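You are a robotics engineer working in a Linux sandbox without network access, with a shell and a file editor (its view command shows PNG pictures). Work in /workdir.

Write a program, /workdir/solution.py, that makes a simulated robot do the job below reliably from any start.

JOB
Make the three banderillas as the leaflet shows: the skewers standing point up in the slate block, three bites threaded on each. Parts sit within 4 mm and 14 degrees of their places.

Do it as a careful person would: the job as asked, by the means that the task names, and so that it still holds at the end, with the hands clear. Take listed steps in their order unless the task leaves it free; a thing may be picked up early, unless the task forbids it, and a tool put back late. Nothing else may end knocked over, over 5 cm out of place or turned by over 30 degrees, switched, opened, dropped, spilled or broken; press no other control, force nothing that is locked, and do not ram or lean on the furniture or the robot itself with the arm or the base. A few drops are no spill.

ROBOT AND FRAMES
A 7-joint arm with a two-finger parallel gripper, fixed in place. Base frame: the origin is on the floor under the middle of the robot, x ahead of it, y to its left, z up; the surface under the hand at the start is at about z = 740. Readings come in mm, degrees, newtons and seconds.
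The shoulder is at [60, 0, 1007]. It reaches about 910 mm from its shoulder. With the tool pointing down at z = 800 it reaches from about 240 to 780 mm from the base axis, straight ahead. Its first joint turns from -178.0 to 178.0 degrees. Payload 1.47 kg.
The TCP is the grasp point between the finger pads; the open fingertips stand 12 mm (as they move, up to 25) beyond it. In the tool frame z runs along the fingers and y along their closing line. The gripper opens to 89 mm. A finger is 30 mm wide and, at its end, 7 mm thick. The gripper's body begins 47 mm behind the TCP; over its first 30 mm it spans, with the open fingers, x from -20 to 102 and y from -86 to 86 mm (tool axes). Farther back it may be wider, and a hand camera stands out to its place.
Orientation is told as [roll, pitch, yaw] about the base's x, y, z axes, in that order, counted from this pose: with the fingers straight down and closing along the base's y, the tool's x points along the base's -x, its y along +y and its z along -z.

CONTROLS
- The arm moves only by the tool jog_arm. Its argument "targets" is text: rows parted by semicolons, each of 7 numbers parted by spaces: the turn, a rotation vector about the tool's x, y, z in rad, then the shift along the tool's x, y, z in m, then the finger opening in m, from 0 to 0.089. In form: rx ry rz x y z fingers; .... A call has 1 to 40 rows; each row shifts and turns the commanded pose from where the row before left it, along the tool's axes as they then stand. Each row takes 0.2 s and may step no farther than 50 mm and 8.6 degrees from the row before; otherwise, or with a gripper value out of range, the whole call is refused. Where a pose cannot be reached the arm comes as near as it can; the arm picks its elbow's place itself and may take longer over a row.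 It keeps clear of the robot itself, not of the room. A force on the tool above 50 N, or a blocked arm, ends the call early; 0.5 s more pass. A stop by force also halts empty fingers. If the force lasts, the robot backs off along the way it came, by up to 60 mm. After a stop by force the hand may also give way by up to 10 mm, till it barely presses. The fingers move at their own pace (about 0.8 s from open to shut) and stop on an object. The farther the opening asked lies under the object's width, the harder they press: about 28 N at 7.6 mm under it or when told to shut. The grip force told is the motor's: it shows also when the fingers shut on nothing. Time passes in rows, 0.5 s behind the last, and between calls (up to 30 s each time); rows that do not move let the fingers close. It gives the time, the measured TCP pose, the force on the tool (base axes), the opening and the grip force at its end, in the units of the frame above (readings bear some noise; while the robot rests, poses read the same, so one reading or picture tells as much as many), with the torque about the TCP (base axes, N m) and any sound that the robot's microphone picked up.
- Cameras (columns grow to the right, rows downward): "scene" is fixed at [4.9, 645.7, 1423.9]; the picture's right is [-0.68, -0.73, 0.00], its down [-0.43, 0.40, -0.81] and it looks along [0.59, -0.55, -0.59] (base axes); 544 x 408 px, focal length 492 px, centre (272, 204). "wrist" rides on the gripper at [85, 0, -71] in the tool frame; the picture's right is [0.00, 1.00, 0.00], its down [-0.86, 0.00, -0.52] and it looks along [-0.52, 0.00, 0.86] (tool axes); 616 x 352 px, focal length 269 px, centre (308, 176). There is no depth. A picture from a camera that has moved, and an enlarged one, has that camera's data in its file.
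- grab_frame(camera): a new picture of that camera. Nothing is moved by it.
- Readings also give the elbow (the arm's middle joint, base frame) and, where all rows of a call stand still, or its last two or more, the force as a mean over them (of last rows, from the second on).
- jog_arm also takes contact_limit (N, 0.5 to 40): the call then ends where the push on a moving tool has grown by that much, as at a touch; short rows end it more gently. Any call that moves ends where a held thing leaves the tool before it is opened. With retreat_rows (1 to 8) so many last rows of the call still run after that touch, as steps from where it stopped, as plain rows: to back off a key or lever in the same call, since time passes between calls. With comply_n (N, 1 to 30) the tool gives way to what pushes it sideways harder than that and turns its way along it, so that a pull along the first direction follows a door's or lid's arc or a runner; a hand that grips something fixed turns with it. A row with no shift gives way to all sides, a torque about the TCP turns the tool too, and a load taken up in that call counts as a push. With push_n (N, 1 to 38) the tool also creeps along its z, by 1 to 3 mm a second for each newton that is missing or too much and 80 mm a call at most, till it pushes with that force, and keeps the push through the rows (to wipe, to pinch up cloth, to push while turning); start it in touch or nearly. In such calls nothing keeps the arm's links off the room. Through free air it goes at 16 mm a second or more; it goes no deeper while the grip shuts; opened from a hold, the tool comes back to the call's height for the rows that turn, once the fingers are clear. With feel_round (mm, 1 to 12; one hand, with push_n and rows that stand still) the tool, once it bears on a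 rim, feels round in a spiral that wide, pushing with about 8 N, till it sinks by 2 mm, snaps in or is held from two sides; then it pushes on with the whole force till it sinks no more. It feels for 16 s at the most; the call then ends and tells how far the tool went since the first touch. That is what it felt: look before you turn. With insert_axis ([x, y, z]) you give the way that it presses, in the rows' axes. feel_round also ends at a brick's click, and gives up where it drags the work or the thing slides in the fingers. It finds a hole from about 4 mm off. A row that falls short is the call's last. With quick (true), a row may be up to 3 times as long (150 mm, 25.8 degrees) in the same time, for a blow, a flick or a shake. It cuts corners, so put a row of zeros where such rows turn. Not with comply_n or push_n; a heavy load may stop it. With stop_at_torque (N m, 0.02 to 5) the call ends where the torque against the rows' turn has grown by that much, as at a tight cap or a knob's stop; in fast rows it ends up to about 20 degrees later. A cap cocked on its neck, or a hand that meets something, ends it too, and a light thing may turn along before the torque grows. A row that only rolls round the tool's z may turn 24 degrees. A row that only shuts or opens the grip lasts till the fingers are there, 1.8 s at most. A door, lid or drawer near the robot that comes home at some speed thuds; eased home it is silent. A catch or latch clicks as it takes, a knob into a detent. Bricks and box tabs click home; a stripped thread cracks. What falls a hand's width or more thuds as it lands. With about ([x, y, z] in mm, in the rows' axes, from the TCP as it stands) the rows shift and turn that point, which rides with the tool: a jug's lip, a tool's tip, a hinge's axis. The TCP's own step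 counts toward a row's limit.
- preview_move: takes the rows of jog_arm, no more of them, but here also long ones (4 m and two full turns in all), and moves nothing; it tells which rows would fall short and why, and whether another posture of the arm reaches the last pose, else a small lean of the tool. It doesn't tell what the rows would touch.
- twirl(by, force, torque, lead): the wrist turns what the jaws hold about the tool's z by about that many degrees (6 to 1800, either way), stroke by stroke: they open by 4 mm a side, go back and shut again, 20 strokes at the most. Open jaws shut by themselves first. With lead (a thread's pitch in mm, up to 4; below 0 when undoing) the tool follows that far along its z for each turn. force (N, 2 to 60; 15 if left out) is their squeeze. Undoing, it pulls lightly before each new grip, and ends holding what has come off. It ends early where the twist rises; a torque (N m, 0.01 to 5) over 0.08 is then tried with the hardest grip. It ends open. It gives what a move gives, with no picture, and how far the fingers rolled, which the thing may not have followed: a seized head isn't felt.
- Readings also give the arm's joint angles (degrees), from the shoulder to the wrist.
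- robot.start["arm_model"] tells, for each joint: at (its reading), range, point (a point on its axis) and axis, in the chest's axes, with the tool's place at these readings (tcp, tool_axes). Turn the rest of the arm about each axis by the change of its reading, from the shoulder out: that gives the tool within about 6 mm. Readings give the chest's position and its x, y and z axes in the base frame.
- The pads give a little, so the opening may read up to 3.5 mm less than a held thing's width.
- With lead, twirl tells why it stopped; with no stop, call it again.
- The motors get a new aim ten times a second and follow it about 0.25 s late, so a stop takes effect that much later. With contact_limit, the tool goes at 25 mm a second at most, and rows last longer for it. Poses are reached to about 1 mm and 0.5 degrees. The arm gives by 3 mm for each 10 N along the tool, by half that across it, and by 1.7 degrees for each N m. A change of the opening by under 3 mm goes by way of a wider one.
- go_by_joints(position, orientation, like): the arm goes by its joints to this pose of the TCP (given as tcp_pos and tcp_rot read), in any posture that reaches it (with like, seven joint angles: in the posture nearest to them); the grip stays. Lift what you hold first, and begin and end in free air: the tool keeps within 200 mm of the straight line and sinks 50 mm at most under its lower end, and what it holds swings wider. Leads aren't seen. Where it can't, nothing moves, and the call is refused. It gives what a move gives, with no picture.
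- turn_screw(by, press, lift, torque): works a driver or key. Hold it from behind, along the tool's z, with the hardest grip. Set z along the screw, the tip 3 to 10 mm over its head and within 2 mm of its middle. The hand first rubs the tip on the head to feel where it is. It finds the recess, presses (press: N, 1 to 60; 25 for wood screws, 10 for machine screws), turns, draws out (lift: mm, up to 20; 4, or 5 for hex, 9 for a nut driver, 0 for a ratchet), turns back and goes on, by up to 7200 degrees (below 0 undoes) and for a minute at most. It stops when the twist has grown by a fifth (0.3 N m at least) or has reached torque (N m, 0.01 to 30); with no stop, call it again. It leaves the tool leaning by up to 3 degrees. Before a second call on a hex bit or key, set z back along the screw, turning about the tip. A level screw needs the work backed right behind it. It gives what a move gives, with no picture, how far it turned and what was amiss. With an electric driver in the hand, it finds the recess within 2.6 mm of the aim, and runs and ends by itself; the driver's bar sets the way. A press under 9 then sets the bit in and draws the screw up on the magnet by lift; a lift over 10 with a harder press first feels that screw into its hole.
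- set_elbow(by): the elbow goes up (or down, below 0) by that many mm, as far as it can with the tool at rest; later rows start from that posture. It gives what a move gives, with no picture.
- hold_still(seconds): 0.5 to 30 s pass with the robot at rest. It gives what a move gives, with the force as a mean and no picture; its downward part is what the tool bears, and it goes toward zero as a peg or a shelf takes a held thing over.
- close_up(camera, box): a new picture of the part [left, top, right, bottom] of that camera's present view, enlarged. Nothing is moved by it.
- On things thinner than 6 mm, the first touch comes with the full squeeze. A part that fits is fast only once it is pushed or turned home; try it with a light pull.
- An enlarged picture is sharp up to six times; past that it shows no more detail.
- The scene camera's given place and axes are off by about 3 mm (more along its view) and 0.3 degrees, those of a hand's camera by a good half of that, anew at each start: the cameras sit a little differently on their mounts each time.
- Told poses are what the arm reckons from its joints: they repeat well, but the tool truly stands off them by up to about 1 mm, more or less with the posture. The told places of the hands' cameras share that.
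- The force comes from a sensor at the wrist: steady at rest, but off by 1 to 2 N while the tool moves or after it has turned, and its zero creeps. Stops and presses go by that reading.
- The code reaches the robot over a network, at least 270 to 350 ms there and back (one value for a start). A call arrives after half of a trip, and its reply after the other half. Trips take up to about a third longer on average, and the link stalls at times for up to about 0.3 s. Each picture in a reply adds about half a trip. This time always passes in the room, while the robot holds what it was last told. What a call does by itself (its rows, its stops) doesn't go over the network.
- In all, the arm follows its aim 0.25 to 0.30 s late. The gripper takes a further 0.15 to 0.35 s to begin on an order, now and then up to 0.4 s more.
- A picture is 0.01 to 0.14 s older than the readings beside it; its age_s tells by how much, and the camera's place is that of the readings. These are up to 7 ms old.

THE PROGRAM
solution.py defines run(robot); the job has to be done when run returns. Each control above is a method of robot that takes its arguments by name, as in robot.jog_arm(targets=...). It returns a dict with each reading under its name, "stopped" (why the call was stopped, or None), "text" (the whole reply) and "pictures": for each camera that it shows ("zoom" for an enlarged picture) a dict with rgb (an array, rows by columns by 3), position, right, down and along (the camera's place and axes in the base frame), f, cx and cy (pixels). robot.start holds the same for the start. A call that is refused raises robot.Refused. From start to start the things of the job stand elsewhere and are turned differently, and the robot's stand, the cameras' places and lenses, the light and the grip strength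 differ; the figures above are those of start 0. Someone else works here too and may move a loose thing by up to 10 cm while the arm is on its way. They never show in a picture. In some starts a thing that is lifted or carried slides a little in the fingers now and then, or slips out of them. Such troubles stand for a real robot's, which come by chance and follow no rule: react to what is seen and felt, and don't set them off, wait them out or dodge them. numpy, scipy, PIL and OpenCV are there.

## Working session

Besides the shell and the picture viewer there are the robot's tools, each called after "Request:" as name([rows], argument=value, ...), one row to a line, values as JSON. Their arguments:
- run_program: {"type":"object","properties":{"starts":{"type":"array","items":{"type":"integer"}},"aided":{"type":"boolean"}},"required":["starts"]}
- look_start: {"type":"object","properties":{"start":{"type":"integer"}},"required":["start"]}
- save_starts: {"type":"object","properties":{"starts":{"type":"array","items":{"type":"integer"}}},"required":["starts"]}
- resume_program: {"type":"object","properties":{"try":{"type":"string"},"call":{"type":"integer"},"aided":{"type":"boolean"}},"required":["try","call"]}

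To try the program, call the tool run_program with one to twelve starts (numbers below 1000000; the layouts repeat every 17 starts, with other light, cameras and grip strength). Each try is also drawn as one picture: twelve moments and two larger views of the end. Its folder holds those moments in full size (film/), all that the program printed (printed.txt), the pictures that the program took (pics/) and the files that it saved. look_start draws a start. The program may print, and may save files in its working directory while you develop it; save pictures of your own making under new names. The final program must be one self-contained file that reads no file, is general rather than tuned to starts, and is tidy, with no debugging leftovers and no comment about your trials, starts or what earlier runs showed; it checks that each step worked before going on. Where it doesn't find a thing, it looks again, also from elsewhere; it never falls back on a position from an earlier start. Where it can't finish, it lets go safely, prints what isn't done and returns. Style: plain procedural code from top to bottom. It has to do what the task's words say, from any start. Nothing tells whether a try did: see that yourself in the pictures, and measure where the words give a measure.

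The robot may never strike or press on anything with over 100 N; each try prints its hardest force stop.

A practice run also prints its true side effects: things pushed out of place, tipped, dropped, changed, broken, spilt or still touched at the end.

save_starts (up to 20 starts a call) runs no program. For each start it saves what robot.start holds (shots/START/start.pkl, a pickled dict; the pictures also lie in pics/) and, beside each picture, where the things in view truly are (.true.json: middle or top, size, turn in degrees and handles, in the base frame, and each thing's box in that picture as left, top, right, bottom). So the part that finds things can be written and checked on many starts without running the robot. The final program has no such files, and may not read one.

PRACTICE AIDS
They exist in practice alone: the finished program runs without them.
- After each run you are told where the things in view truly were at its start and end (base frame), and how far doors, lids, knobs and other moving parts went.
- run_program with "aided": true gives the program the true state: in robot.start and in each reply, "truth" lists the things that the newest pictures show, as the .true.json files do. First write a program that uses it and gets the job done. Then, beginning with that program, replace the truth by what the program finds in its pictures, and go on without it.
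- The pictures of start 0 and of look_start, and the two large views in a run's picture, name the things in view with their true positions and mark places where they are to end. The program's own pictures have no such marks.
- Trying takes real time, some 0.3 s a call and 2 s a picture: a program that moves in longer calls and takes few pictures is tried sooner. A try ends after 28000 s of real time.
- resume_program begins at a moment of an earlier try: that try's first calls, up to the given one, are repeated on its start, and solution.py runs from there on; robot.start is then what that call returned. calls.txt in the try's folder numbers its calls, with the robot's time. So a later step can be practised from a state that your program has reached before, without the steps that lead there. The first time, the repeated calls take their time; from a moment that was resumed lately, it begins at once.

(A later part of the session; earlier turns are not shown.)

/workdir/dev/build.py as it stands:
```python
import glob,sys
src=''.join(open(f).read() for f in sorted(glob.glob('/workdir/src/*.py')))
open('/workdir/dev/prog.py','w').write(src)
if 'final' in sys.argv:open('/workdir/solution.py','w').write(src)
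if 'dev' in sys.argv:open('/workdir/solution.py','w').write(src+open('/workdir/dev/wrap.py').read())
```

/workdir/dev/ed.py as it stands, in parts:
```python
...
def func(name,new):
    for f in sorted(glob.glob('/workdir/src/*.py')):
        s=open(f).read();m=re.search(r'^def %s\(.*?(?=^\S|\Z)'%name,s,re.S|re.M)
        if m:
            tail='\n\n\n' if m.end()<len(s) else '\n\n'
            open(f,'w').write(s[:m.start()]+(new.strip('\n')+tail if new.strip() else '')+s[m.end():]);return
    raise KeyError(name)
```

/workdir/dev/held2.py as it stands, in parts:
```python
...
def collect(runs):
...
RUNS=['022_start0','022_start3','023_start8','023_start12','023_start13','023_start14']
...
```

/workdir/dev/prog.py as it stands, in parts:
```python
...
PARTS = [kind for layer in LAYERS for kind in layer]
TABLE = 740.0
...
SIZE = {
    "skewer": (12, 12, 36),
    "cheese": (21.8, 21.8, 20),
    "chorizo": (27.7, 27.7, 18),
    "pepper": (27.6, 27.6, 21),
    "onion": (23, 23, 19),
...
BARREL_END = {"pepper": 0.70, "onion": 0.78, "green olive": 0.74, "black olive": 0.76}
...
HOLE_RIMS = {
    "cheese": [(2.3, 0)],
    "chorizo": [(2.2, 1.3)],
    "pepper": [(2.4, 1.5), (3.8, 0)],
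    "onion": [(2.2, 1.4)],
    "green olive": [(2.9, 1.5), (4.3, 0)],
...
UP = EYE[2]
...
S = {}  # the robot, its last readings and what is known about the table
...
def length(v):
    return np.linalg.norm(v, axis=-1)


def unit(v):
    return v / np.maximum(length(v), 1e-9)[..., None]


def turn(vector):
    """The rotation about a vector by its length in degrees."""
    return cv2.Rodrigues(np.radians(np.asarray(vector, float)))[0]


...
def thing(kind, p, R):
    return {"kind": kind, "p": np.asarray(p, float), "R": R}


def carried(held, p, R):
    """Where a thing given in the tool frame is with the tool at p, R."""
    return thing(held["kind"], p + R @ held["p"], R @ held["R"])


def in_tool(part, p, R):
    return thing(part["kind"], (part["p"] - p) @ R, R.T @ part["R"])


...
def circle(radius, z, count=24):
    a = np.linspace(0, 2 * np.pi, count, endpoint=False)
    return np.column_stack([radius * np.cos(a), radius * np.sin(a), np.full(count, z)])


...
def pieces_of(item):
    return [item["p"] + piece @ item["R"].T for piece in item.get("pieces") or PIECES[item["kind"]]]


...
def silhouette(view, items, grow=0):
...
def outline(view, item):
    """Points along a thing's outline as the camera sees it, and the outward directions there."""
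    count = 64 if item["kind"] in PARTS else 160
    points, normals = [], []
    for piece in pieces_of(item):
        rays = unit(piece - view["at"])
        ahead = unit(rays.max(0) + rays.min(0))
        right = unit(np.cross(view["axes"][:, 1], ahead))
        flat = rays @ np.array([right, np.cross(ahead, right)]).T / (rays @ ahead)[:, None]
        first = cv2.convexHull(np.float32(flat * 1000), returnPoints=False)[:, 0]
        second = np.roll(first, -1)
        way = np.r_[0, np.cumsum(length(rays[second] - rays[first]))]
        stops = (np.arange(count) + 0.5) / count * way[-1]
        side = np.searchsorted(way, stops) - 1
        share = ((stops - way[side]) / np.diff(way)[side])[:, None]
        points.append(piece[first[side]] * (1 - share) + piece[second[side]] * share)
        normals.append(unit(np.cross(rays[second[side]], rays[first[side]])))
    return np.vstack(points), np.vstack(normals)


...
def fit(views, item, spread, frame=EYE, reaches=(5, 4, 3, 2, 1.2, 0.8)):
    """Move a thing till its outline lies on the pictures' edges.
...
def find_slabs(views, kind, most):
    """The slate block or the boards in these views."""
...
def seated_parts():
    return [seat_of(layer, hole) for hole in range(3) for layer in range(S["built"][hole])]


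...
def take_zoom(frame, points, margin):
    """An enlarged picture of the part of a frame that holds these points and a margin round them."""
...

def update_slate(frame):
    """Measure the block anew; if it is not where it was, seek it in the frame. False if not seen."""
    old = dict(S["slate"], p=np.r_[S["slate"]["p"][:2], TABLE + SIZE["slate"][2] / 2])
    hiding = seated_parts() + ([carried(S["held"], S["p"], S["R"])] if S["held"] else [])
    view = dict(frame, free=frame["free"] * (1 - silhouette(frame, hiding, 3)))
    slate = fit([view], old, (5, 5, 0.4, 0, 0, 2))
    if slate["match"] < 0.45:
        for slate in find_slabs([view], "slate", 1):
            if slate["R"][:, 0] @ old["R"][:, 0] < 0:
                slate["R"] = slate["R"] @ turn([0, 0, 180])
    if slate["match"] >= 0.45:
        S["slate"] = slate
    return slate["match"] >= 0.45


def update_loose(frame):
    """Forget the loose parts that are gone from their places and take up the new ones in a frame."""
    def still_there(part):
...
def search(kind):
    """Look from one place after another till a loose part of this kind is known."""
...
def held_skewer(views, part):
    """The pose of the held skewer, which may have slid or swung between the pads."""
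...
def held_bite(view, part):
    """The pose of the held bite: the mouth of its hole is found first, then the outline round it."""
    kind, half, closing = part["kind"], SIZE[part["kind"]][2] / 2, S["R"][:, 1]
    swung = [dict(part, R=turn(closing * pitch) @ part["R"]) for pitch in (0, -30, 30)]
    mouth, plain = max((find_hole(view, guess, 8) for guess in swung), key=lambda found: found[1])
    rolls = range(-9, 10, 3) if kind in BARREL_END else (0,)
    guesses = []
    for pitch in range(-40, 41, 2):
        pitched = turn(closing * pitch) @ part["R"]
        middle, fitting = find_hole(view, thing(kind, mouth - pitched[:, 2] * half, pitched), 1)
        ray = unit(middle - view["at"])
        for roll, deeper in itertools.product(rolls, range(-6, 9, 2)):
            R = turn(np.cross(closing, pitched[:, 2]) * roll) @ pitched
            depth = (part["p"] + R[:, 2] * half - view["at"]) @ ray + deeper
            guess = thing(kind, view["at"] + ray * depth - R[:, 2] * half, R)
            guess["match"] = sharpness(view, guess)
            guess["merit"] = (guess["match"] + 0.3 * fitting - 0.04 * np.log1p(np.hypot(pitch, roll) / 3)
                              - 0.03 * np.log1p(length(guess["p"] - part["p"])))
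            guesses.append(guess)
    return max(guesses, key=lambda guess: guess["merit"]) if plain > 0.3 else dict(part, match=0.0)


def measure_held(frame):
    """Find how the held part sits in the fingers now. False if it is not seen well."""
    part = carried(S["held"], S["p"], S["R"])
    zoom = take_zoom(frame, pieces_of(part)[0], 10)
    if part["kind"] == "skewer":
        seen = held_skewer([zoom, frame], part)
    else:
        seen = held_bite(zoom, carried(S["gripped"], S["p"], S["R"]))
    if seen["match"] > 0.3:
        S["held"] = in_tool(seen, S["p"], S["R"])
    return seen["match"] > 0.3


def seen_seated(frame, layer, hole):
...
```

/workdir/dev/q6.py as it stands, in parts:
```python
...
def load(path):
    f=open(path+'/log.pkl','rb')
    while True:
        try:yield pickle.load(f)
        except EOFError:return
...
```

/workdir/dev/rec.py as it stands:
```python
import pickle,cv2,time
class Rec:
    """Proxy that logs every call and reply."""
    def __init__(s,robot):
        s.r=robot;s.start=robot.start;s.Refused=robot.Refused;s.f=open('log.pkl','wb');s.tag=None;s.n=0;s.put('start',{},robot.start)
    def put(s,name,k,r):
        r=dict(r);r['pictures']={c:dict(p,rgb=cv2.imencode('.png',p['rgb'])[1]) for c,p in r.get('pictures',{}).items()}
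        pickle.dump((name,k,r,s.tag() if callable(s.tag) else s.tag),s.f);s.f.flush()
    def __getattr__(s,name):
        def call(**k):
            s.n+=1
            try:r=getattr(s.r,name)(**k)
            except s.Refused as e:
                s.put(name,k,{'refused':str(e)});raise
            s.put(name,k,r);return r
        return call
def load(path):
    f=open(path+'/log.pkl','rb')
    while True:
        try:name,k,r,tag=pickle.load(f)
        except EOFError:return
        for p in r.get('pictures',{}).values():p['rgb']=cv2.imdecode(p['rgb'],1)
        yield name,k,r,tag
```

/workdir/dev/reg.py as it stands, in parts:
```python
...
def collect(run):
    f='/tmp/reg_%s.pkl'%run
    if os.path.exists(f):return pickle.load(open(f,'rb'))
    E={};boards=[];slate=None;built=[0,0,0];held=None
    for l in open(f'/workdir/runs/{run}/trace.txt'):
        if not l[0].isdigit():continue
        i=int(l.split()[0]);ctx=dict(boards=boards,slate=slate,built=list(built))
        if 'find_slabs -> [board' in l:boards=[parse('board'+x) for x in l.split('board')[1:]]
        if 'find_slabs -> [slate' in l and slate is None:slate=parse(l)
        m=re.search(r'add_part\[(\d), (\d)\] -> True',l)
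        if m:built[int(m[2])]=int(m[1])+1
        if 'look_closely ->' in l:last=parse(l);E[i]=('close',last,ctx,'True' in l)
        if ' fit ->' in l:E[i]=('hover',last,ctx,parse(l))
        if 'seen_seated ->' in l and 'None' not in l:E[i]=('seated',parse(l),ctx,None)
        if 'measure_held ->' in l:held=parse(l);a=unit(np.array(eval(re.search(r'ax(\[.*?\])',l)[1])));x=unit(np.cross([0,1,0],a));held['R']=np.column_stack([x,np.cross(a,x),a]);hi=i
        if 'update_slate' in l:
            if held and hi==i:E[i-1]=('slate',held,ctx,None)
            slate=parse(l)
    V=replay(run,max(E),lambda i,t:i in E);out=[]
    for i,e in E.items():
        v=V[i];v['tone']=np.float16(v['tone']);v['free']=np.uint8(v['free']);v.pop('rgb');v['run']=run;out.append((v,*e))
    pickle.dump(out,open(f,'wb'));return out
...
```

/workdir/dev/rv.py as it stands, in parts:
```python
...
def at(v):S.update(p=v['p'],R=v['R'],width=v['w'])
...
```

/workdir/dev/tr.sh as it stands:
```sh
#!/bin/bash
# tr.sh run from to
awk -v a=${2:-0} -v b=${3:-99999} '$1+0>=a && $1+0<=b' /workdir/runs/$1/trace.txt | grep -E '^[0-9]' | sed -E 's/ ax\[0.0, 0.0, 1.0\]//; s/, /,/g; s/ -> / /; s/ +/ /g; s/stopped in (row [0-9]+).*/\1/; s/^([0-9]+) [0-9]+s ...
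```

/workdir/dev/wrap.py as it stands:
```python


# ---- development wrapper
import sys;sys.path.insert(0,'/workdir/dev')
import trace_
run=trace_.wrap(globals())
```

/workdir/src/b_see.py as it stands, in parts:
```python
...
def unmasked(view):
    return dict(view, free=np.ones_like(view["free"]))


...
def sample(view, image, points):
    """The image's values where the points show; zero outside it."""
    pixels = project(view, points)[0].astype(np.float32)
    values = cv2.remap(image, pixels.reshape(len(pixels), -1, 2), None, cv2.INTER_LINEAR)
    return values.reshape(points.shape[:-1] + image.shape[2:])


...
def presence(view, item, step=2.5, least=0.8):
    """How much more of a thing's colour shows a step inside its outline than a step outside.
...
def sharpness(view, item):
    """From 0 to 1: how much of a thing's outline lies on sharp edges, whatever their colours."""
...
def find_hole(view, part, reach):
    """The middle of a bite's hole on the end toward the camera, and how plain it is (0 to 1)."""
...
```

View /workdir/pics/a.png

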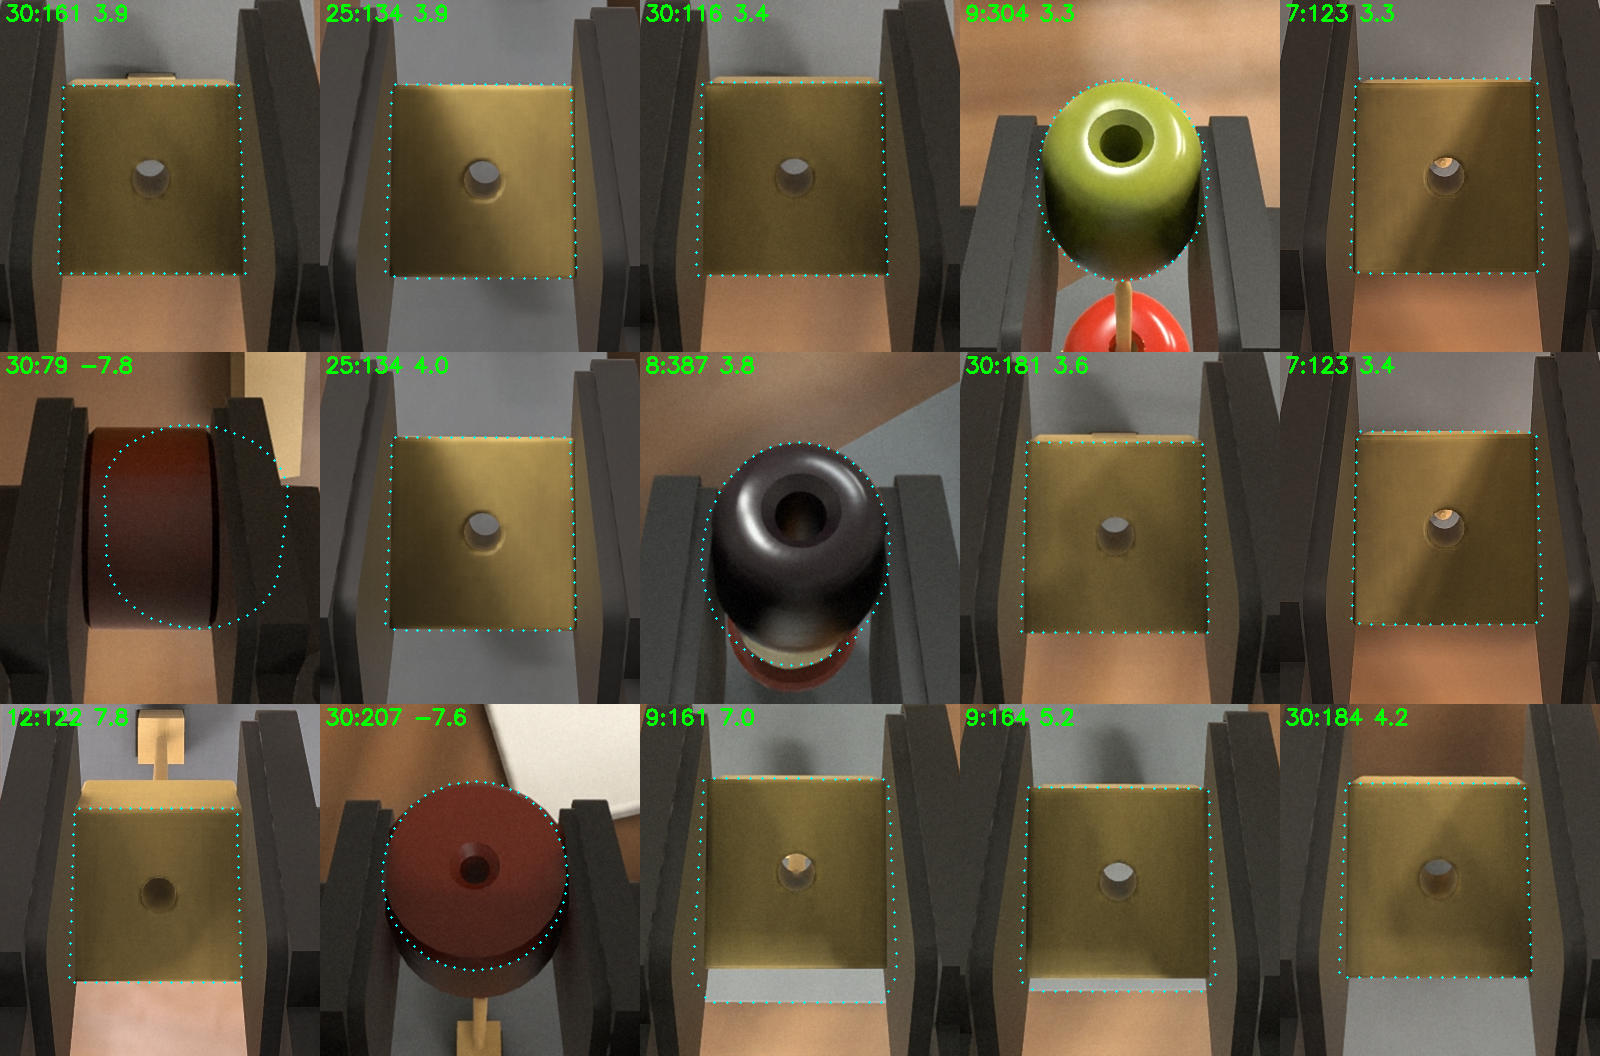

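```bash
cd /workdir; cat > dev/held3.py <<'E'
"""dump all guesses' features for cheese/chorizo so weights can be tried quickly"""
import sys,pickle;sys.path.insert(0,'/workdir/dev')
from held2 import *
def far_rim(view,g):
    half=SIZE[g['kind']][2]/2;r,d=HOLE_RIMS[g['kind']][0]
    rim=circle(r,-half+d,36);cam=(view['at']-g['p'])@g['R']
    top=rim+(cam-rim)*((2*(half-d))/(cam[2]-rim[:,2]))[:,None]
    vis=length(top[:,:2])<r-0.3
    if vis.sum()<1:return 0,0
    a,b=(sample(view,view['tone'],g['p']+(rim+k*circle(.4,0,36))[vis]@g['R'].T) for k in(-1,1))
    s=length(a-b)**2
    return (s/(s+.01)).mean(),vis.mean()
def one(a):
    k,mode=a;v=D[k];at(v);rng=np.random.default_rng(k+100*mode);pr=dict(v['prior']);h=SIZE[v['kind']][2]/2
    pr['p']=pr['p']*[1,0,1]+rng.normal(0,.6,3)*[1,0,1]
    if mode>=1:a=rng.uniform(0,7);pr['p']=pr['p']+4*np.array([np.cos(a),0,np.sin(a)])
    if mode>=2:pr['R']=turn([0,rng.choice([-20,20]),0])@pr['R']
    part=carried(pr,v['p'],v['R']);view=v;n=carried(v['true'],v['p'],v['R'])
    kind, half, closing = part["kind"], SIZE[part["kind"]][2] / 2, S["R"][:, 1]
    swung = [dict(part, R=turn(closing * pitch) @ part["R"]) for pitch in (0, -30, 30)]
    mouth, plain = max((find_hole(view, guess, 8) for guess in swung), key=lambda found: found[1])
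    O=[]
    for pitch in range(-40, 41, 2):
        R = turn(closing * pitch) @ part["R"]
        middle, fitting = find_hole(view, thing(kind, mouth - R[:, 2] * half, R), 1)
        ray = unit(middle - view["at"])
        for deeper in range(-6, 9, 2):
            depth = (part["p"] + R[:, 2] * half - view["at"]) @ ray + deeper
            g = thing(kind, view["at"] + ray * depth - R[:, 2] * half, R)
            d=(g['p']-R[:,2]*h-n['p']+n['R'][:,2]*h)@n['R']
            O.append([sharpness(view,g),fitting,pitch,length(g['p']-part['p']),presence(view,g,.5,.3) or 0,presence(view,g,1,.3) or 0,presence(unmasked(view),g,.5,.3),*far_rim(view,g),d[0],np.degrees(R[:,2]@n['R'])[0]])
    return np.array(O)
if __name__=='__main__':
    from multiprocessing import Pool
    cv2.setNumThreads(1)
    D=[v for v in collect(RUNS+['025_start%d'%k for k in(25,30,9,6,7)]) if v['kind'] in('cheese','chorizo') and (v['run'],v['i'])!=('025_start30',79)]
    J=[(k,m) for m in (0,1,2) for k in range(len(D))]
    with Pool() as P:O=P.map(one,J)
    pickle.dump([(D[k]['kind'],m,D[k]['run'][9:]+':%d'%D[k]['i'],o) for (k,m),o in zip(J,O)],open('/tmp/h3.pkl','wb'))
E
time python dev/held3.py
cat > /tmp/w.py <<'E'
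import pickle,numpy as np,itertools
A=pickle.load(open('/tmp/h3.pkl','rb'))
for wp,(c,wc),wf in itertools.product((.04,.08,.12),((4,0),(4,.5),(4,1),(5,1),(6,1)),(0,)):
    s=''
    for kind in('cheese','chorizo'):
        for m in(0,1,2):
            e=[]
            for k,mm,n,o in A:
                if k==kind and mm==m:
                    me=o[:,0]+.3*o[:,1]-wp*np.log1p(abs(o[:,2])/3)-.03*np.log1p(o[:,3])+wc*o[:,c]+wf*(o[:,7]-.4)*np.sqrt(o[:,8])
                    e.append(o[me.argmax(),9])
            e=np.array(e);s+=' | %.1f %.1f %.1f'%(e.mean(),e.std(),abs(e).max())
    print(wp,c,wc,wf,s)
E
python /tmp/w.py
```

```text
0.04 4 0 0  | 0.5 1.1 3.9 | 0.7 1.4 6.2 | 1.2 1.6 6.3 | 0.4 0.6 1.8 | 0.6 0.7 1.6 | 1.3 1.2 3.2
0.04 4 0.5 0  | 0.6 1.0 2.8 | 0.7 1.0 3.4 | 1.0 1.2 3.7 | 0.5 0.6 2.1 | 0.2 1.9 6.3 | 1.3 2.4 6.1
0.04 4 1 0  | 0.6 1.0 4.0 | 0.7 1.0 3.4 | 0.9 1.0 3.2 | 0.7 2.1 6.1 | 0.4 2.1 6.3 | 1.5 2.4 6.1
0.04 5 1 0  | 0.6 1.1 3.2 | 0.7 1.0 3.0 | 1.1 1.3 4.0 | 0.5 2.1 6.0 | 0.3 2.0 6.3 | 0.8 2.3 6.1
0.04 6 1 0  | 0.7 1.1 3.3 | 0.8 1.0 3.4 | 1.1 1.4 4.3 | 0.6 2.1 6.1 | 0.4 2.1 6.3 | 1.3 2.4 6.1
0.08 4 0 0  | 0.2 0.9 2.5 | 0.4 1.0 3.0 | 1.4 1.8 6.3 | 0.3 0.5 1.2 | 0.4 0.6 1.4 | 1.6 1.7 4.7
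0.08 4 0.5 0  | 0.4 0.9 2.4 | 0.6 0.9 3.0 | 1.0 1.3 4.0 | 0.4 0.5 1.4 | -0.0 1.8 6.3 | 1.0 2.4 6.1
0.08 4 1 0  | 0.4 0.8 2.4 | 0.6 1.0 3.2 | 0.9 1.0 3.2 | 0.4 0.5 1.4 | -0.1 1.8 6.3 | 1.9 2.6 6.1
0.08 5 1 0  | 0.3 0.9 2.5 | 0.4 1.0 3.0 | 1.2 1.4 4.0 | 0.1 1.9 6.0 | 0.1 1.9 6.3 | 0.9 2.5 6.1
0.08 6 1 0  | 0.4 0.9 2.6 | 0.6 0.9 3.2 | 1.3 1.5 4.3 | -0.0 1.8 6.1 | -0.0 1.8 6.3 | 1.5 2.5 6.1
0.12 4 0 0  | 0.1 0.7 1.8 | 0.1 0.8 2.0 | 1.6 2.2 8.7 | 0.3 0.5 1.2 | 0.3 0.6 1.4 | 1.6 1.7 4.7
0.12 4 0.5 0  | 0.2 0.7 1.8 | 0.4 0.9 3.0 | 1.2 1.5 4.2 | 0.4 0.5 1.4 | 0.4 0.5 1.4 | 1.5 2.8 6.1
0.12 4 1 0  | 0.3 0.8 2.2 | 0.5 0.9 3.2 | 1.0 1.3 4.2 | 0.4 0.5 1.4 | -0.1 1.8 6.3 | 1.7 2.7 6.1
0.12 5 1 0  | 0.1 0.7 1.8 | 0.1 0.8 2.0 | 1.1 1.6 4.2 | -0.2 1.7 6.0 | -0.2 1.8 6.3 | 1.1 2.6 6.1
0.12 6 1 0  | 0.3 0.8 2.4 | 0.5 0.9 3.2 | 1.4 1.5 4.3 | 0.4 0.5 1.4 | -0.0 1.8 6.3 | 1.6 2.6 6.1
real	0m40.391s
user	1m17.494s
sys	0m0.432s
```

```bash
cd /workdir; sed -i 's/itertools.product(.*):/itertools.product((.04,.08,.12,.16),((4,0),),(0,.3,.6,1)):/' /tmp/w.py; python /tmp/w.py
```

```text
0.04 4 0 0  | 0.5 1.1 3.9 | 0.7 1.4 6.2 | 1.2 1.6 6.3 | 0.4 0.6 1.8 | 0.6 0.7 1.6 | 1.3 1.2 3.2
0.04 4 0 0.3  | 0.6 1.3 5.8 | 0.6 1.0 2.9 | 1.0 1.5 6.3 | 0.3 0.6 1.8 | 0.4 0.6 1.4 | 0.3 2.0 6.1
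0.04 4 0 0.6  | 0.7 1.3 5.8 | 1.0 1.9 8.7 | 1.6 2.2 9.3 | 0.3 0.6 1.8 | -0.2 2.2 7.9 | 0.4 2.5 7.1
0.04 4 0 1  | 1.4 2.3 8.6 | 1.5 2.1 8.7 | 1.2 4.0 12.2 | -0.1 1.7 6.0 | -0.2 2.2 7.9 | 0.4 2.5 7.1
0.08 4 0 0  | 0.2 0.9 2.5 | 0.4 1.0 3.0 | 1.4 1.8 6.3 | 0.3 0.5 1.2 | 0.4 0.6 1.4 | 1.6 1.7 4.7
0.08 4 0 0.3  | 0.4 1.0 2.8 | 0.3 0.8 2.0 | 1.3 1.9 6.3 | 0.3 0.5 1.2 | 0.3 0.6 1.4 | 0.8 0.9 2.6
0.08 4 0 0.6  | 0.5 1.3 5.8 | 0.3 0.9 2.9 | 1.3 3.1 11.1 | 0.3 0.5 1.2 | 0.4 0.6 1.4 | 0.2 2.0 6.1
0.08 4 0 1  | 0.7 1.9 8.6 | 0.9 2.0 8.7 | 1.2 3.9 11.7 | 0.3 0.5 1.2 | -0.2 2.2 7.9 | 0.2 2.3 7.1
0.12 4 0 0  | 0.1 0.7 1.8 | 0.1 0.8 2.0 | 1.6 2.2 8.7 | 0.3 0.5 1.2 | 0.3 0.6 1.4 | 1.6 1.7 4.7
0.12 4 0 0.3  | 0.1 0.7 1.8 | 0.2 0.7 2.0 | 1.3 3.1 11.1 | 0.3 0.5 1.2 | 0.3 0.6 1.4 | 1.0 1.2 3.1
0.12 4 0 0.6  | 0.3 1.0 2.8 | 0.3 0.9 2.9 | 1.4 3.2 11.1 | 0.3 0.5 1.2 | 0.4 0.6 1.4 | 0.3 2.1 6.1
0.12 4 0 1  | 0.7 1.9 8.6 | 0.5 1.6 8.7 | 1.2 4.0 11.7 | 0.3 0.5 1.2 | -0.2 2.2 7.9 | 0.2 2.3 7.1
0.16 4 0 0  | 0.0 0.7 1.8 | 0.1 0.8 2.0 | 1.6 3.3 11.1 | 0.3 0.5 1.2 | 0.3 0.6 1.4 | 2.0 2.2 6.0
0.16 4 0 0.3  | 0.1 0.7 1.8 | 0.1 0.8 2.0 | 0.9 3.6 11.1 | 0.3 0.5 1.2 | 0.3 0.6 1.4 | 1.6 2.0 6.0
0.16 4 0 0.6  | 0.1 0.7 1.8 | 0.2 0.8 2.0 | 1.0 3.5 11.1 | 0.3 0.5 1.2 | 0.3 0.6 1.4 | 0.3 2.1 6.1
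0.16 4 0 1  | 0.2 0.9 2.8 | 0.2 0.9 2.9 | 1.2 4.0 11.7 | 0.3 0.5 1.2 | 0.4 0.6 1.4 | 0.1 2.2 7.1
```

```bash
cd /workdir; cat > /tmp/e1.py <<'E'
import sys;sys.path.insert(0,'dev');from ed import *
sub('''    rolls = range(-9, 10, 3) if kind in BARREL_END else (0,)
''','''    rolls, firmness = (range(-9, 10, 3), 0.04) if kind in BARREL_END else ((0,), 0.12)
''')
sub('''            guess["merit"] = (guess["match"] + 0.3 * fitting - 0.04 * np.log1p(np.hypot(pitch, roll) / 3)
                              - 0.03 * np.log1p(length(guess["p"] - part["p"])))
''','''            guess["merit"] = (guess["match"] + 0.3 * fitting
                              - firmness * np.log1p(np.hypot(pitch, roll) / 3)
                              - 0.03 * np.log1p(length(guess["p"] - part["p"])))
''')
func('measure_held','''
def measure_held(frame):
    """Find how the held part sits in the fingers now. False if it is not seen well."""
    part = carried(S["held"], S["p"], S["R"])
    zoom = take_zoom(frame, pieces_of(part)[0], 10)
    if part["kind"] == "skewer":
        seen, enough = held_skewer([zoom, frame], part), 0.3
    else:
        seen, enough = held_bite(zoom, carried(S["gripped"], S["p"], S["R"])), 0.5
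    if seen["match"] > enough:
        S["held"] = in_tool(seen, S["p"], S["R"])
    return seen["match"] > enough
''')
E
python /tmp/e1.py; python dev/build.py
cat > /tmp/sl.py <<'E'
import sys;sys.path.insert(0,'/workdir/dev')
from reg import *
import reg
reg.WH=['slate']
runs=[f.split('/')[1] for f in sorted(glob.glob('runs/02[235]*/trace.txt')) if '025_start5' not in f]
O=sum(map(work,runs),[])
a=np.array([o[2:5] for o in O]);print(np.percentile(a[:,1],[50,90,97]),np.percentile(a[:,0],[1,5,50]))
for o in sorted(O,key=lambda o:-o[3])[:10]+sorted(O,key=lambda o:o[2])[:5]:print(o[5],np.round(o[2:5],2))
E
python /tmp/sl.py; dev/tr.sh 023_start13 425 445
```

```text
[1.17000108 2.84386367 4.15611225] [0.         0.68952271 0.91518116]
23_13:434 [  0.45 296.81   0.  ]
25_25:222 [0.98 4.41 0.1 ]
25_25:198 [0.96 4.32 0.13]
25_25:210 [0.97 4.25 0.13]
25_25:174 [0.95 4.23 0.12]
25_25:219 [0.92 4.23 0.16]
25_25:225 [0.92 4.21 0.1 ]
25_25:192 [0.97 4.17 0.12]
25_25:180 [0.99 4.16 0.09]
25_25:237 [0.92 4.15 0.08]
23_12:287 [0.  1.2 0. ]
23_8:550 [0.   2.56 0.  ]
25_9:293 [0.   1.12 0.1 ]
25_9:303 [ 0.    0.81 -0.3 ]
23_13:434 [  0.45 296.81   0.  ]
425 look_closely True green olive[413.2,248.0,751.0] ax[0.82,0.57,0.0] yaw34 ma0.89 me0.95
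425 plan_pick {cost=1.97 p=[413.4,248.1,768.2] R=(y-145 t10 r0) above=[35,14,0,126,0,50,0] opening=36.00 direct=True} 
428 fit green olive[414.3,248.2,751.0] ax[0.81,0.58,0.0] yaw35 ma0.78 me0.95 
430 lower True err[0.2,0.0,0.7] F[0.3,-0.2,0.1]
432 pick True w20.8
432 plan_seat {cost=1.58 yaw=270 short=6 above=[39,57,-2,66,-64,107,129]} 
433 travel True q[69,74,-60,70,-19,86,110] plan[39,57,-2,66,-64,107,129]
435 measure_held True green olive[1.9,0.5,17.0] ax[0.98,-0.01,-0.2] yaw0 w20.8 {h=0.82 m=0.70 n=51 c=0.58}
435 find_slabs [] 
435 update_slate False slate[557.6,120.4,755.8] yaw9 ma0.96
435 lower_onto_seat False 
437 measure_held True green olive[2.0,0.4,16.9] ax[0.98,-0.0,-0.2] yaw0 w20.8 {h=0.81 m=0.73 n=51 c=0.56}
437 plan_parking {p=[420.4,252.4,768.5] R=(y-145 t12 r0) above=[35,16,0,123,0,52,0]} 
439 lower True err[-0.0,1.0,0.2] F[-0.3,0.1,-0.1]
441 park None 
442 travel True q[82,68,-60,70,-2,94,112] plan[50,52,0,67,-45,106,136]
443 update_slate True slate[557.8,120.6,755.6] yaw9 ma0.94
444 seen_seated green olive[478.2,107.6,841.4] yaw9 ma0.60 hi-0.27 as0.00 
445 seen_seated None 
```

```bash
cd /workdir; cat > /tmp/sl2.py <<'E'
import sys;sys.path.insert(0,'/workdir/dev')
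from reg import *
runs=[f.split('/')[1] for f in sorted(glob.glob('runs/02[235]*/trace.txt')) if '025_start5' not in f]
ims=[]
for run in runs:
    E=[]
    for v,what,part,ctx,x in collect(run):
        if what!='slate':continue
        v=dict(v,tone=np.float32(v['tone']),free=np.float32(v['free']));at(v);S.update(ctx,leaflet=[],loose=[])
        S['held']=part;ok=update_slate(v);s=S['slate']
        T=[t for t in v['truth'] if t['name'][:5]=='slate']
        if not T or not ok or s['match']<.5:continue
        t=T[0];ts=thing('slate',t['centre'],turn([0,0,t['turn']]))
        if ts['R'][:,0]@s['R'][:,0]<0:ts['R']=ts['R']@turn([0,0,180])
        h=np.round((v['p']-s['p'])@s['R'][:,0]/80)*80
        e=s['p']+h*s['R'][:,0]-ts['p']-h*ts['R'][:,0];y=v['R'][:,1];f=np.cross(y,UP)
        E.append((e@f,e@y,v['i']))
    E=np.array(E);print(run,len(E),E[:,:2].mean(0).round(1),E[:,:2].std(0).round(1),[tuple(x.round(1).tolist()) for x in E[np.argsort(-length(E[:,:2]))[:3]]])
E
python /tmp/sl2.py; dev/tr.sh 025_start25 165 200; python dev/rv.py 025_start25 2 174 175
```

```text
165 fit cheese[610.3,239.6,750.0] yaw9 ma0.97 me1.39 
167 lower True err[-0.1,0.0,-0.6] F[-0.1,-0.2,-0.1]
169 pick True w22.0
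172 measure_held True cheese[-9.5,-0.6,17.6] ax[0.79,0.0,-0.62] yaw0 w22.0 {h=0.79 c=0.93}
172 update_slate True slate[445.5,48.5,756.1] yaw84 ma0.90
175 measure_held True cheese[-7.7,1.8,16.7] ax[0.67,-0.0,-0.74] yaw0 w22.0 {h=0.94 c=0.94}
175 update_slate True slate[447.0,52.7,756.1] yaw84 ma0.94
178 measure_held True cheese[-9.9,1.4,17.2] ax[0.79,-0.0,-0.62] yaw0 w22.0 {h=0.89 c=0.91}
178 update_slate True slate[446.4,52.6,756.1] yaw85 ma0.91
181 measure_held True cheese[-7.8,1.0,16.6] ax[0.67,-0.0,-0.74] yaw0 w22.0 {h=0.93 c=0.97}
181 update_slate True slate[447.1,52.5,756.1] yaw84 ma0.98
184 measure_held True cheese[-9.8,1.0,17.4] ax[0.72,-0.0,-0.69] yaw0 w22.0 {h=0.91 c=0.93}
184 update_slate True slate[446.8,52.7,756.1] yaw85 ma0.93
185 lower True err[0.2,-0.3,0.1] F[-0.2,-0.2,0.1]
186 STOP [460.0,130.9,904.5] F[0.1,0.0,1.3] row 6
186 lower False err[0.6,0.0,9.3] F[0.1,0.0,1.3]
190 measure_held True cheese[-10.1,0.8,17.1] ax[0.79,0.0,-0.62] yaw0 w22.0 {h=0.88 c=0.97}
190 update_slate True slate[446.7,52.7,756.2] yaw84 ma0.94
193 measure_held True cheese[-9.1,1.0,18.1] ax[0.67,-0.0,-0.74] yaw0 w22.0 {h=0.92 c=0.95}
193 update_slate True slate[446.9,52.6,756.1] yaw84 ma0.97
196 measure_held True cheese[-9.7,1.0,17.5] ax[0.74,0.0,-0.67] yaw0 w22.0 {h=0.92 c=0.92}
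196 update_slate True slate[446.7,52.6,756.1] yaw85 ma0.89
199 measure_held True cheese[-9.1,0.8,18.1] ax[0.67,-0.0,-0.74] yaw0 w22.0 {h=0.92 c=0.95}
199 update_slate True slate[446.9,52.8,756.1] yaw84 ma0.95Traceback (most recent call last):
  File "/tmp/sl2.py", line 13, in <module>
    t=T[0];ts=thing('slate',t['centre'],turn([0,0,t['turn']]))
                                                  ~^^^^^^^^
KeyError: 'turn'
```

View /workdir/pics/a.png

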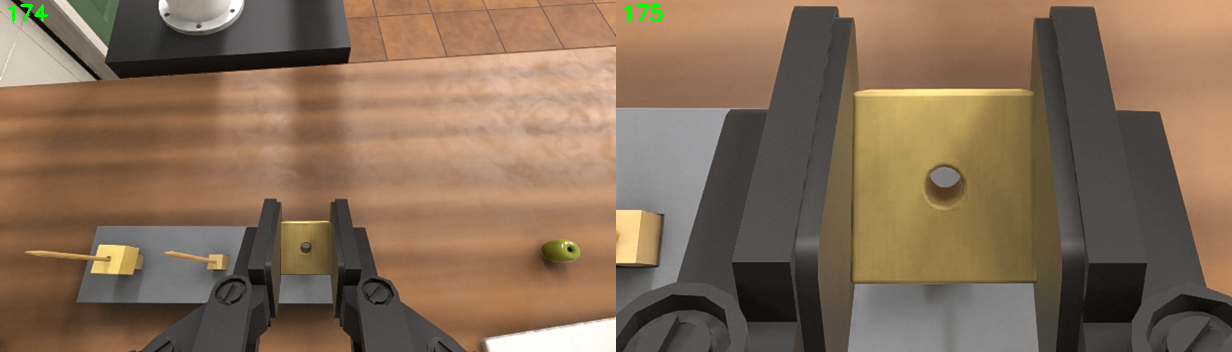

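```bash
cd /workdir; python - <<'E'
import pickle
v=pickle.load(open('/tmp/reg_025_start25.pkl','rb'))[5][0]
print([t for t in v['truth'] if t['name'][:5]=='slate'] or v['truth'][0])
E
sed -i "s/t\['turn'\]/t['yaw']/" /tmp/sl2.py; python /tmp/sl2.py
```

```text
[{'name': 'slate block', 'centre': [445.0, 49.0, 756.0], 'size': [250.0, 68.0, 32.0], 'yaw': -95.0, 'tilt': 0, 'foot_top_z': [740.0, 772.0]}]
022_start0 16 [ 1.1 -0.4] [0.7 0.6] [(2.3, -2.0, 65.0), (2.5, -0.1, 40.0), (1.5, -1.4, 111.0)]
022_start3 26 [-0.7  0.3] [1.2 0.9] [(-2.7, 3.1, 191.0), (-2.4, 1.7, 44.0), (-2.4, -0.5, 206.0)]
023_start12 15 [0.1 0.5] [0.6 0.4] [(-0.8, 1.1, 78.0), (-1.0, 1.0, 40.0), (0.2, 1.0, 317.0)]
023_start13 44 [0.4 0.3] [1.  0.6] [(1.6, 1.2, 488.0), (1.7, 0.9, 387.0), (1.7, 0.9, 399.0)]
023_start14 15 [0.1 0.6] [0.6 0.4] [(1.3, 0.1, 130.0), (1.2, -0.1, 127.0), (0.8, 0.8, 60.0)]
023_start8 51 [1.8 0.2] [1.1 0.7] [(3.0, 0.3, 510.0), (1.8, 2.4, 115.0), (2.8, 0.2, 383.0)]
025_start25 36 [1.1 2.4] [0.7 1.7] [(1.9, 4.1, 222.0), (1.8, 4.0, 198.0), (2.0, 3.9, 210.0)]
025_start30 20 [-0.5 -0.4] [0.8 0.4] [(-1.7, -0.7, 180.0), (-1.7, 0.0, 311.0), (-1.7, -0.3, 186.0)]
025_start6 12 [0.  0.6] [0.6 0.8] [(-1.0, 1.9, 123.0), (-0.8, 1.8, 193.0), (-0.5, 1.4, 278.0)]
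025_start7 15 [-0.6  0.5] [0.6 0.6] [(-1.6, 0.9, 122.0), (-1.3, 1.2, 191.0), (-1.3, 1.1, 125.0)]
025_start9 15 [ 1.4 -0.5] [1.4 0.8] [(3.9, -1.2, 133.0), (3.8, -0.9, 127.0), (3.5, -0.9, 139.0)]
```

```bash
cd /workdir; cat > dev/miss.py <<'E'
import re,sys,collections
C=collections.defaultdict(list)
for run in sys.argv[1:]:
    n=0;k=None
    for l in open(f'/workdir/{run}/trace.txt'):
        m=re.search(r'measure_held -> \w+ ([a-z ]+)\[',l)
        if m:k=m[1]
        if ' pick ->' in l:n=0
        m=re.search(r'lower -> False err\[.*?, .*?, (.*?)\]',l)
        if m:n+=1
        if 'lower_onto_seat' in l:C[k].append(str(n)+('' if 'True' in l else 'F'))
for k in C:print('%-12s'%k,' '.join(C[k]))
E
python dev/miss.py runs/022* runs/023* runs/025_start{25,30,6,7,9}; cat dev/wrap.py dev/trace_.py | head -120
```

```text
skewer       0 0 0 0 0 0 0 0 0 0 0 0 0 0 0 0 0 0 0 0 0 0 0 0 0 0 0 0 0 0 0 0 0
cheese       0 0F 0 0 0 0 0 0 0 0 0 0 0 0 0F 0 0F 0 0 0 0 0 0 0 0
chorizo      0 0F 0 0 0 0 0 0 0 0 0 0
pepper       0 0 0 0 0 0 0 0 0 0 0 0 0 0 0 0 0 0 0 0 0 0
onion        0 0 0 0 0 0 0 0 0 0 0
green olive  0 0 0 0F 0F 0F 0 0 0F 0F 0 0 0F 0F 0F 0F 0 0 0 0 0 0 0 0 0 0 0 0 0 0 0
black olive  0 0 0 0 0 0F 0 0F 0F 0F 0 0 0 0 0 0


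# ---- development wrapper
import sys;sys.path.insert(0,'/workdir/dev')
import trace_
run=trace_.wrap(globals())
import numpy as np,time,traceback,os
from rec import Rec
def wrap(g,record=True):
    S=g['S'];out=open('trace.txt' if record else '/tmp/trace.txt','w');T={'t':0,'r':None};stack=['']
    r1=lambda v:np.round(v,1).tolist()
    def fmt(x):
        if isinstance(x,dict):
            if 'tone' in x:return 'view'
            if 'kind' in x:
                a=x['R'][:,2];return '%s%s ax%s yaw%d'%(x['kind'],r1(x['p']),np.round(a,2).tolist(),g['heading'](x['R'][:,0] if abs(a[2])>.7 else a))+''.join(' %s%.2f'%(k[:2],x[k]) for k in('match','merit','high','askew') if k in x)
            return '{'+' '.join('%s=%s'%(k,fmt(v)) for k,v in x.items() if k not in('held',))+'}'
        if isinstance(x,np.ndarray):
            if x.shape==(3,3):return '(y%d t%d r%d)'%(g['heading'](-x[:,0]),round(-np.degrees(np.arcsin(x[2,0]))),round(np.degrees(np.arctan2(x[2,1],-x[2,2]))))
            return str(x.round().astype(int).tolist() if len(x)==7 else r1(x))
        if isinstance(x,float):return '%.2f'%x
        if isinstance(x,(list,tuple)):return '['+', '.join(map(fmt,x))+']'
        return 'tree' if 'KDTree' in str(type(x)) else str(x)
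    def log(s):out.write('%d %.0fs %s%s\n'%(T['r'].n,T['t'],' '*len(stack),s));out.flush()
    g['_log']=log;g['_fmt']=fmt
    def hook(name,extra=None,when=None,args=False):
        if name not in g:return
        f=g[name]
        def w(*a,**k):
            stack.append(name);t0=time.process_time()
            try:r=f(*a,**k)
            finally:stack.pop()
            dt=time.process_time()-t0
            if when is None or when(a,r):log('%s%s -> %s %s%s'%(name,fmt(list(a)) if args else '',fmt(r),extra(a,r) if extra else '',' cpu%.0f'%dt if dt>4 and name.startswith('plan') else ''))
            return r
        g[name]=w
    inside=lambda *n:(lambda a,r:stack and stack[-1] in n)
    for n in('camera_error','find_leaflet','find_slabs','hole_order','plan_parking','park','lower_onto_seat','release_at_seat','seen_seated','square_up','unwind',):hook(n)
    hook('make_room',when=lambda a,r:r)
    hook('inspect_block',lambda a,r:S['built'])
    hook('add_part',args=True)
    a0=g['add_part'];fails=[0]
    def add(*a):
        r=a0(*a);fails[0]=0 if r else fails[0]+1
        if r and record and os.path.exists('/workdir/dev/INSPECT') and a[1]!=1:b=list(S['built']);g['inspect_block']();S['built']=b
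        if fails[0]>=8 and record:raise RuntimeError('dev abort')
        return r
    g['add_part']=add
    hook('search',when=lambda a,r:not r)
    hook('pick',lambda a,r:'w%.1f'%S['width'])
    hook('plan_pick',when=lambda a,r:'plan_parking' not in stack);hook('plan_seat',when=inside('line_up'))
    hook('look_closely',lambda a,r:fmt(a[1]));hook('update_slate',lambda a,r:fmt(S['slate']))
    prev=set()
    def diff(a,r):
        cur={p['kind'][:3]+'(%d,%d%s)'%(round(p['p'][0],-1),round(p['p'][1],-1),'' if abs(p['R'][2,2])>.7 else 'L') for p in S['loose']};return cur
    u0=g['update_loose']
    def upd(*a,**k):
        b=diff(0,0);n=T['r'].n;stack.append('update_loose');u0(*a,**k);stack.pop();c=diff(0,0)
        if b!=c or T['r'].n>n+2:log('loose +%s -%s zooms %d'%(' '.join(c-b),' '.join(b-c),T['r'].n-n))
    g['update_loose']=upd
    hook('identify',when=lambda a,r:stack[-1]=='look_closely' and r['merit']<.6)
    best={}
    def fw(a,r):
        if stack and stack[-1] in('held_skewer','held_bite'):best['m']=max(best.get('m',0),r['match']);best['n']=best.get('n',0)+1
        return stack and stack[-1]=='pick'
    hook('fit',when=fw);hook('held_skewer',when=lambda a,r:best.update(c=r['match']));hook('held_bite',when=lambda a,r:best.update(c=r['match']))
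    hook('find_hole',when=lambda a,r:best.update(h=max(r[1],best.get('h',0))) if stack[-1] in('held_skewer','held_bite') else None)
    hook('measure_held',lambda a,r:fmt(S['held'])+' w%.1f '%S['width']+fmt({k:best.pop(k) for k in list(best)}))
    hook('follow_route',lambda a,r:'q%s plan%s'%(fmt(S['joints']),fmt(a[0])),when=lambda a,r:not r);hook('travel',when=lambda a,r:not r)
    hook('take_posture',lambda a,r:fmt(S['joints']),when=lambda a,r:stack[-1]!='survey' or not r)
    hook('settle',lambda a,r:'err%s'%r1(S['p']-a[0]),when=lambda a,r:not r or np.linalg.norm(S['p']-a[0])>a[2])
    n0=g['note']
    def note(r):
        T['t']=r['time_s'];T['last']=r;n0(r)
        if r.get('stopped'):log('STOP %s F%s %s'%(r['tcp_pos'],r['ft_force'],r['stopped'][:110]))
    g['note']=note
    j0=g['jog']
    def jog(poses,*a,**k):
        r=j0(poses,*a,**k)
        if 'contact_limit' in k:log('lower %s err%s F%s'%(r,r1(S['p']-poses[-1][0]),T['last']['ft_force']))
        return r
    g['jog']=jog
    s0=g['send_rows'];rng=np.random.default_rng();drops=[]
    def send(rows,options):
        f='/workdir/dev/DROP'
        if record and os.path.exists(f) and S['held'] and 'line_up' in stack and len(rows)>8:
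            kinds=eval(open(f).read());kind=S['held']['kind']
            if rng.random()<kinds.get(kind,0)*.5**drops.count((kind,sum(S['built']))):
                drops.append((kind,sum(S['built'])));cut=int(len(rows)*(1-rng.random()**2*.8))-4;cut=max(cut,1)
                rows=[r[:6]+[r[6]+(.02 if k>=cut else 0)] for k,r in enumerate(rows[:cut+5])]
                log('INJECT drop %s'%kind);s0(rows+[[0]*6+[rows[-1][6]]]*2,{});s0([[0]*6+[S['opening']/1000]]*2,{});return False
        return s0(rows,options)
    g['send_rows']=send
    run0=g['run']
    def run(robot):
        T['r']=Rec(robot) if record else robot
        T['r'].tag=lambda:'/'.join(stack)
        try:run0(T['r'])
        except Exception:log(traceback.format_exc());print(traceback.format_exc()[-100:])
        log('END built %s cpu %.0f'%(S['built'],time.process_time()))
    return run
```

```bash
cd /workdir; sed -i "s/lower -> False err/lower False err/" dev/miss.py; sed -i "s/if m:n+=1/if m and float(m[1])>3:n+=1/" dev/miss.py; python dev/miss.py runs/022* runs/023*; python dev/miss.py runs/025_start{25,30,6,7,9}
```

```text
skewer       0 0 0 0 0 0 0 0 0 0 0 0 0 0 0 0 0 0
cheese       0 0F 0 0 0 0 0 0 0 0 0 1 0
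chorizo      0 3F 0 0 0 0 0
pepper       0 0 0 0 0 0 0 0 0 0 0 0
onion        0 0 0 0 0 0
green olive  0 0 0 0F 0F 0F 0 0 0F 0F 0 0 6F 6F 0F 3F 1 0 0 0 0
black olive  0 0 0 0 0 3F 2 6F 0F 0F 0
skewer       0 0 0 0 0 0 0 0 0 0 0 0 0 0 0
cheese       3 6F 0 1F 0 0 0 0 0 0 3 0
chorizo      0 0 0 0 0
pepper       0 0 0 0 0 0 0 0 0 0
onion        0 0 0 0 0
green olive  0 0 0 0 0 0 0 0 0 0
black olive  0 0 0 0 0
```

```bash
cd /workdir; cat > /tmp/e1.py <<'E'
import sys;sys.path.insert(0,'dev');from ed import *
sub('count = 64 if item["kind"] in PARTS else 160','count = 64 if item["kind"] in PARTS else 320 if item["kind"] == "slate" else 160')
func('update_slate','''
def update_slate(frame):
    """Measure the block anew; if it is not where it was, seek it nearby. False if it is not seen."""
    old = dict(S["slate"], p=np.r_[S["slate"]["p"][:2], TABLE + SIZE["slate"][2] / 2])
    hiding = seated_parts() + ([carried(S["held"], S["p"], S["R"])] if S["held"] else [])
    view = dict(frame, free=frame["free"] * (1 - silhouette(frame, hiding, 3)))
    slate = fit([view], old, (2, 2, 0.3, 0, 0, 1))
    if slate["match"] < 0.5:
        found = find_slabs([view], "slate", 1)
        if not found or found[0]["match"] < 0.6 or length(found[0]["p"] - old["p"]) > 150:
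            return False
        slate = found[0]
        if slate["R"][:, 0] @ old["R"][:, 0] < 0:
            slate["R"] = slate["R"] @ turn([0, 0, 180])
    S["slate"] = slate
    return True
''')
E
python /tmp/e1.py; python dev/build.py; python /tmp/sl2.py; sed -i 's/(2, 2, 0.3, 0, 0, 1))/(0.6, 0.6, 0.3, 0, 0, 0.4))/' dev/prog.py;  python /tmp/sl2.py; python dev/rv.py 025_start9 2 122 133
```

```text
022_start0 16 [ 1.1 -0.4] [0.7 0.6] [(2.3, -1.5, 65.0), (2.5, -0.1, 40.0), (1.8, -0.8, 84.0)]
022_start3 26 [-0.6  0.3] [1.2 0.9] [(-2.7, 3.1, 191.0), (-2.3, 1.7, 44.0), (-2.4, -0.5, 206.0)]
023_start12 16 [0.  0.3] [0.6 0.6] [(-1.3, -1.5, 287.0), (-0.7, 1.1, 78.0), (-0.9, 0.9, 40.0)]
023_start13 45 [0.3 0.3] [1.  0.6] [(1.6, 1.1, 488.0), (1.7, 0.9, 387.0), (1.7, 1.0, 399.0)]
023_start14 15 [0.1 0.6] [0.6 0.4] [(1.3, 0.1, 130.0), (1.2, -0.1, 127.0), (0.6, 1.0, 40.0)]
023_start8 52 [1.8 0.2] [1.1 0.6] [(3.3, -0.0, 550.0), (1.8, 2.3, 115.0), (2.9, 0.3, 510.0)]
025_start25 37 [1.1 2.3] [0.7 1.7] [(1.9, 4.1, 222.0), (1.8, 4.0, 198.0), (1.9, 3.9, 210.0)]
025_start30 20 [-0.5 -0.4] [0.8 0.4] [(-1.7, -0.7, 180.0), (-1.7, -0.3, 186.0), (-1.7, 0.1, 311.0)]
025_start6 12 [0.  0.6] [0.6 0.8] [(-1.0, 1.8, 123.0), (-0.8, 1.7, 193.0), (-0.5, 1.4, 278.0)]
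025_start7 15 [-0.6  0.4] [0.6 0.6] [(-1.6, 0.9, 122.0), (-1.3, 1.1, 191.0), (-1.3, 1.1, 125.0)]
025_start9 15 [ 1.4 -0.6] [1.4 0.8] [(3.9, -1.1, 133.0), (3.9, -1.0, 127.0), (3.5, -0.9, 139.0)]
022_start0 16 [ 1.1 -0.3] [0.7 0.5] [(2.4, 0.3, 40.0), (2.3, 0.5, 65.0), (1.9, -1.1, 84.0)]
022_start3 26 [-0.7  0.4] [1.2 1. ] [(-3.1, 2.9, 194.0), (-2.7, 3.2, 191.0), (-2.1, 1.7, 44.0)]
023_start12 16 [0.1 0.3] [0.6 0.6] [(-1.2, -1.5, 287.0), (-0.5, 1.1, 78.0), (-0.8, 0.8, 40.0)]
023_start13 45 [0.3 0.2] [1.  0.6] [(1.7, 0.9, 387.0), (1.7, 0.8, 399.0), (1.6, 0.9, 488.0)]
023_start14 15 [0.1 0.6] [0.6 0.3] [(1.3, 0.1, 130.0), (-1.1, 0.6, 237.0), (0.6, 1.1, 40.0)]
023_start8 52 [1.7 0.3] [1.1 0.6] [(2.8, 0.2, 550.0), (2.8, 0.4, 501.0), (2.7, 0.5, 507.0)]
025_start25 36 [1.  2.2] [0.8 1.7] [(1.9, 4.1, 222.0), (1.7, 4.0, 198.0), (1.9, 3.9, 210.0)]
025_start30 20 [-0.5 -0.2] [0.8 0.5] [(-1.6, 1.1, 246.0), (-1.7, -0.5, 180.0), (-1.7, -0.3, 186.0)]
025_start6 12 [0.  0.5] [0.6 0.7] [(-0.9, 1.5, 123.0), (-0.8, 1.2, 193.0), (-0.2, 1.3, 217.0)]
025_start7 15 [-0.6  0.3] [0.6 0.5] [(-1.2, 1.0, 125.0), (-1.2, 1.1, 128.0), (-1.5, 0.2, 122.0)]
025_start9 15 [ 0.9 -0.7] [1.8 0.8] [(3.8, -1.6, 133.0), (3.7, -1.5, 139.0), (3.7, -1.3, 127.0)]
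```

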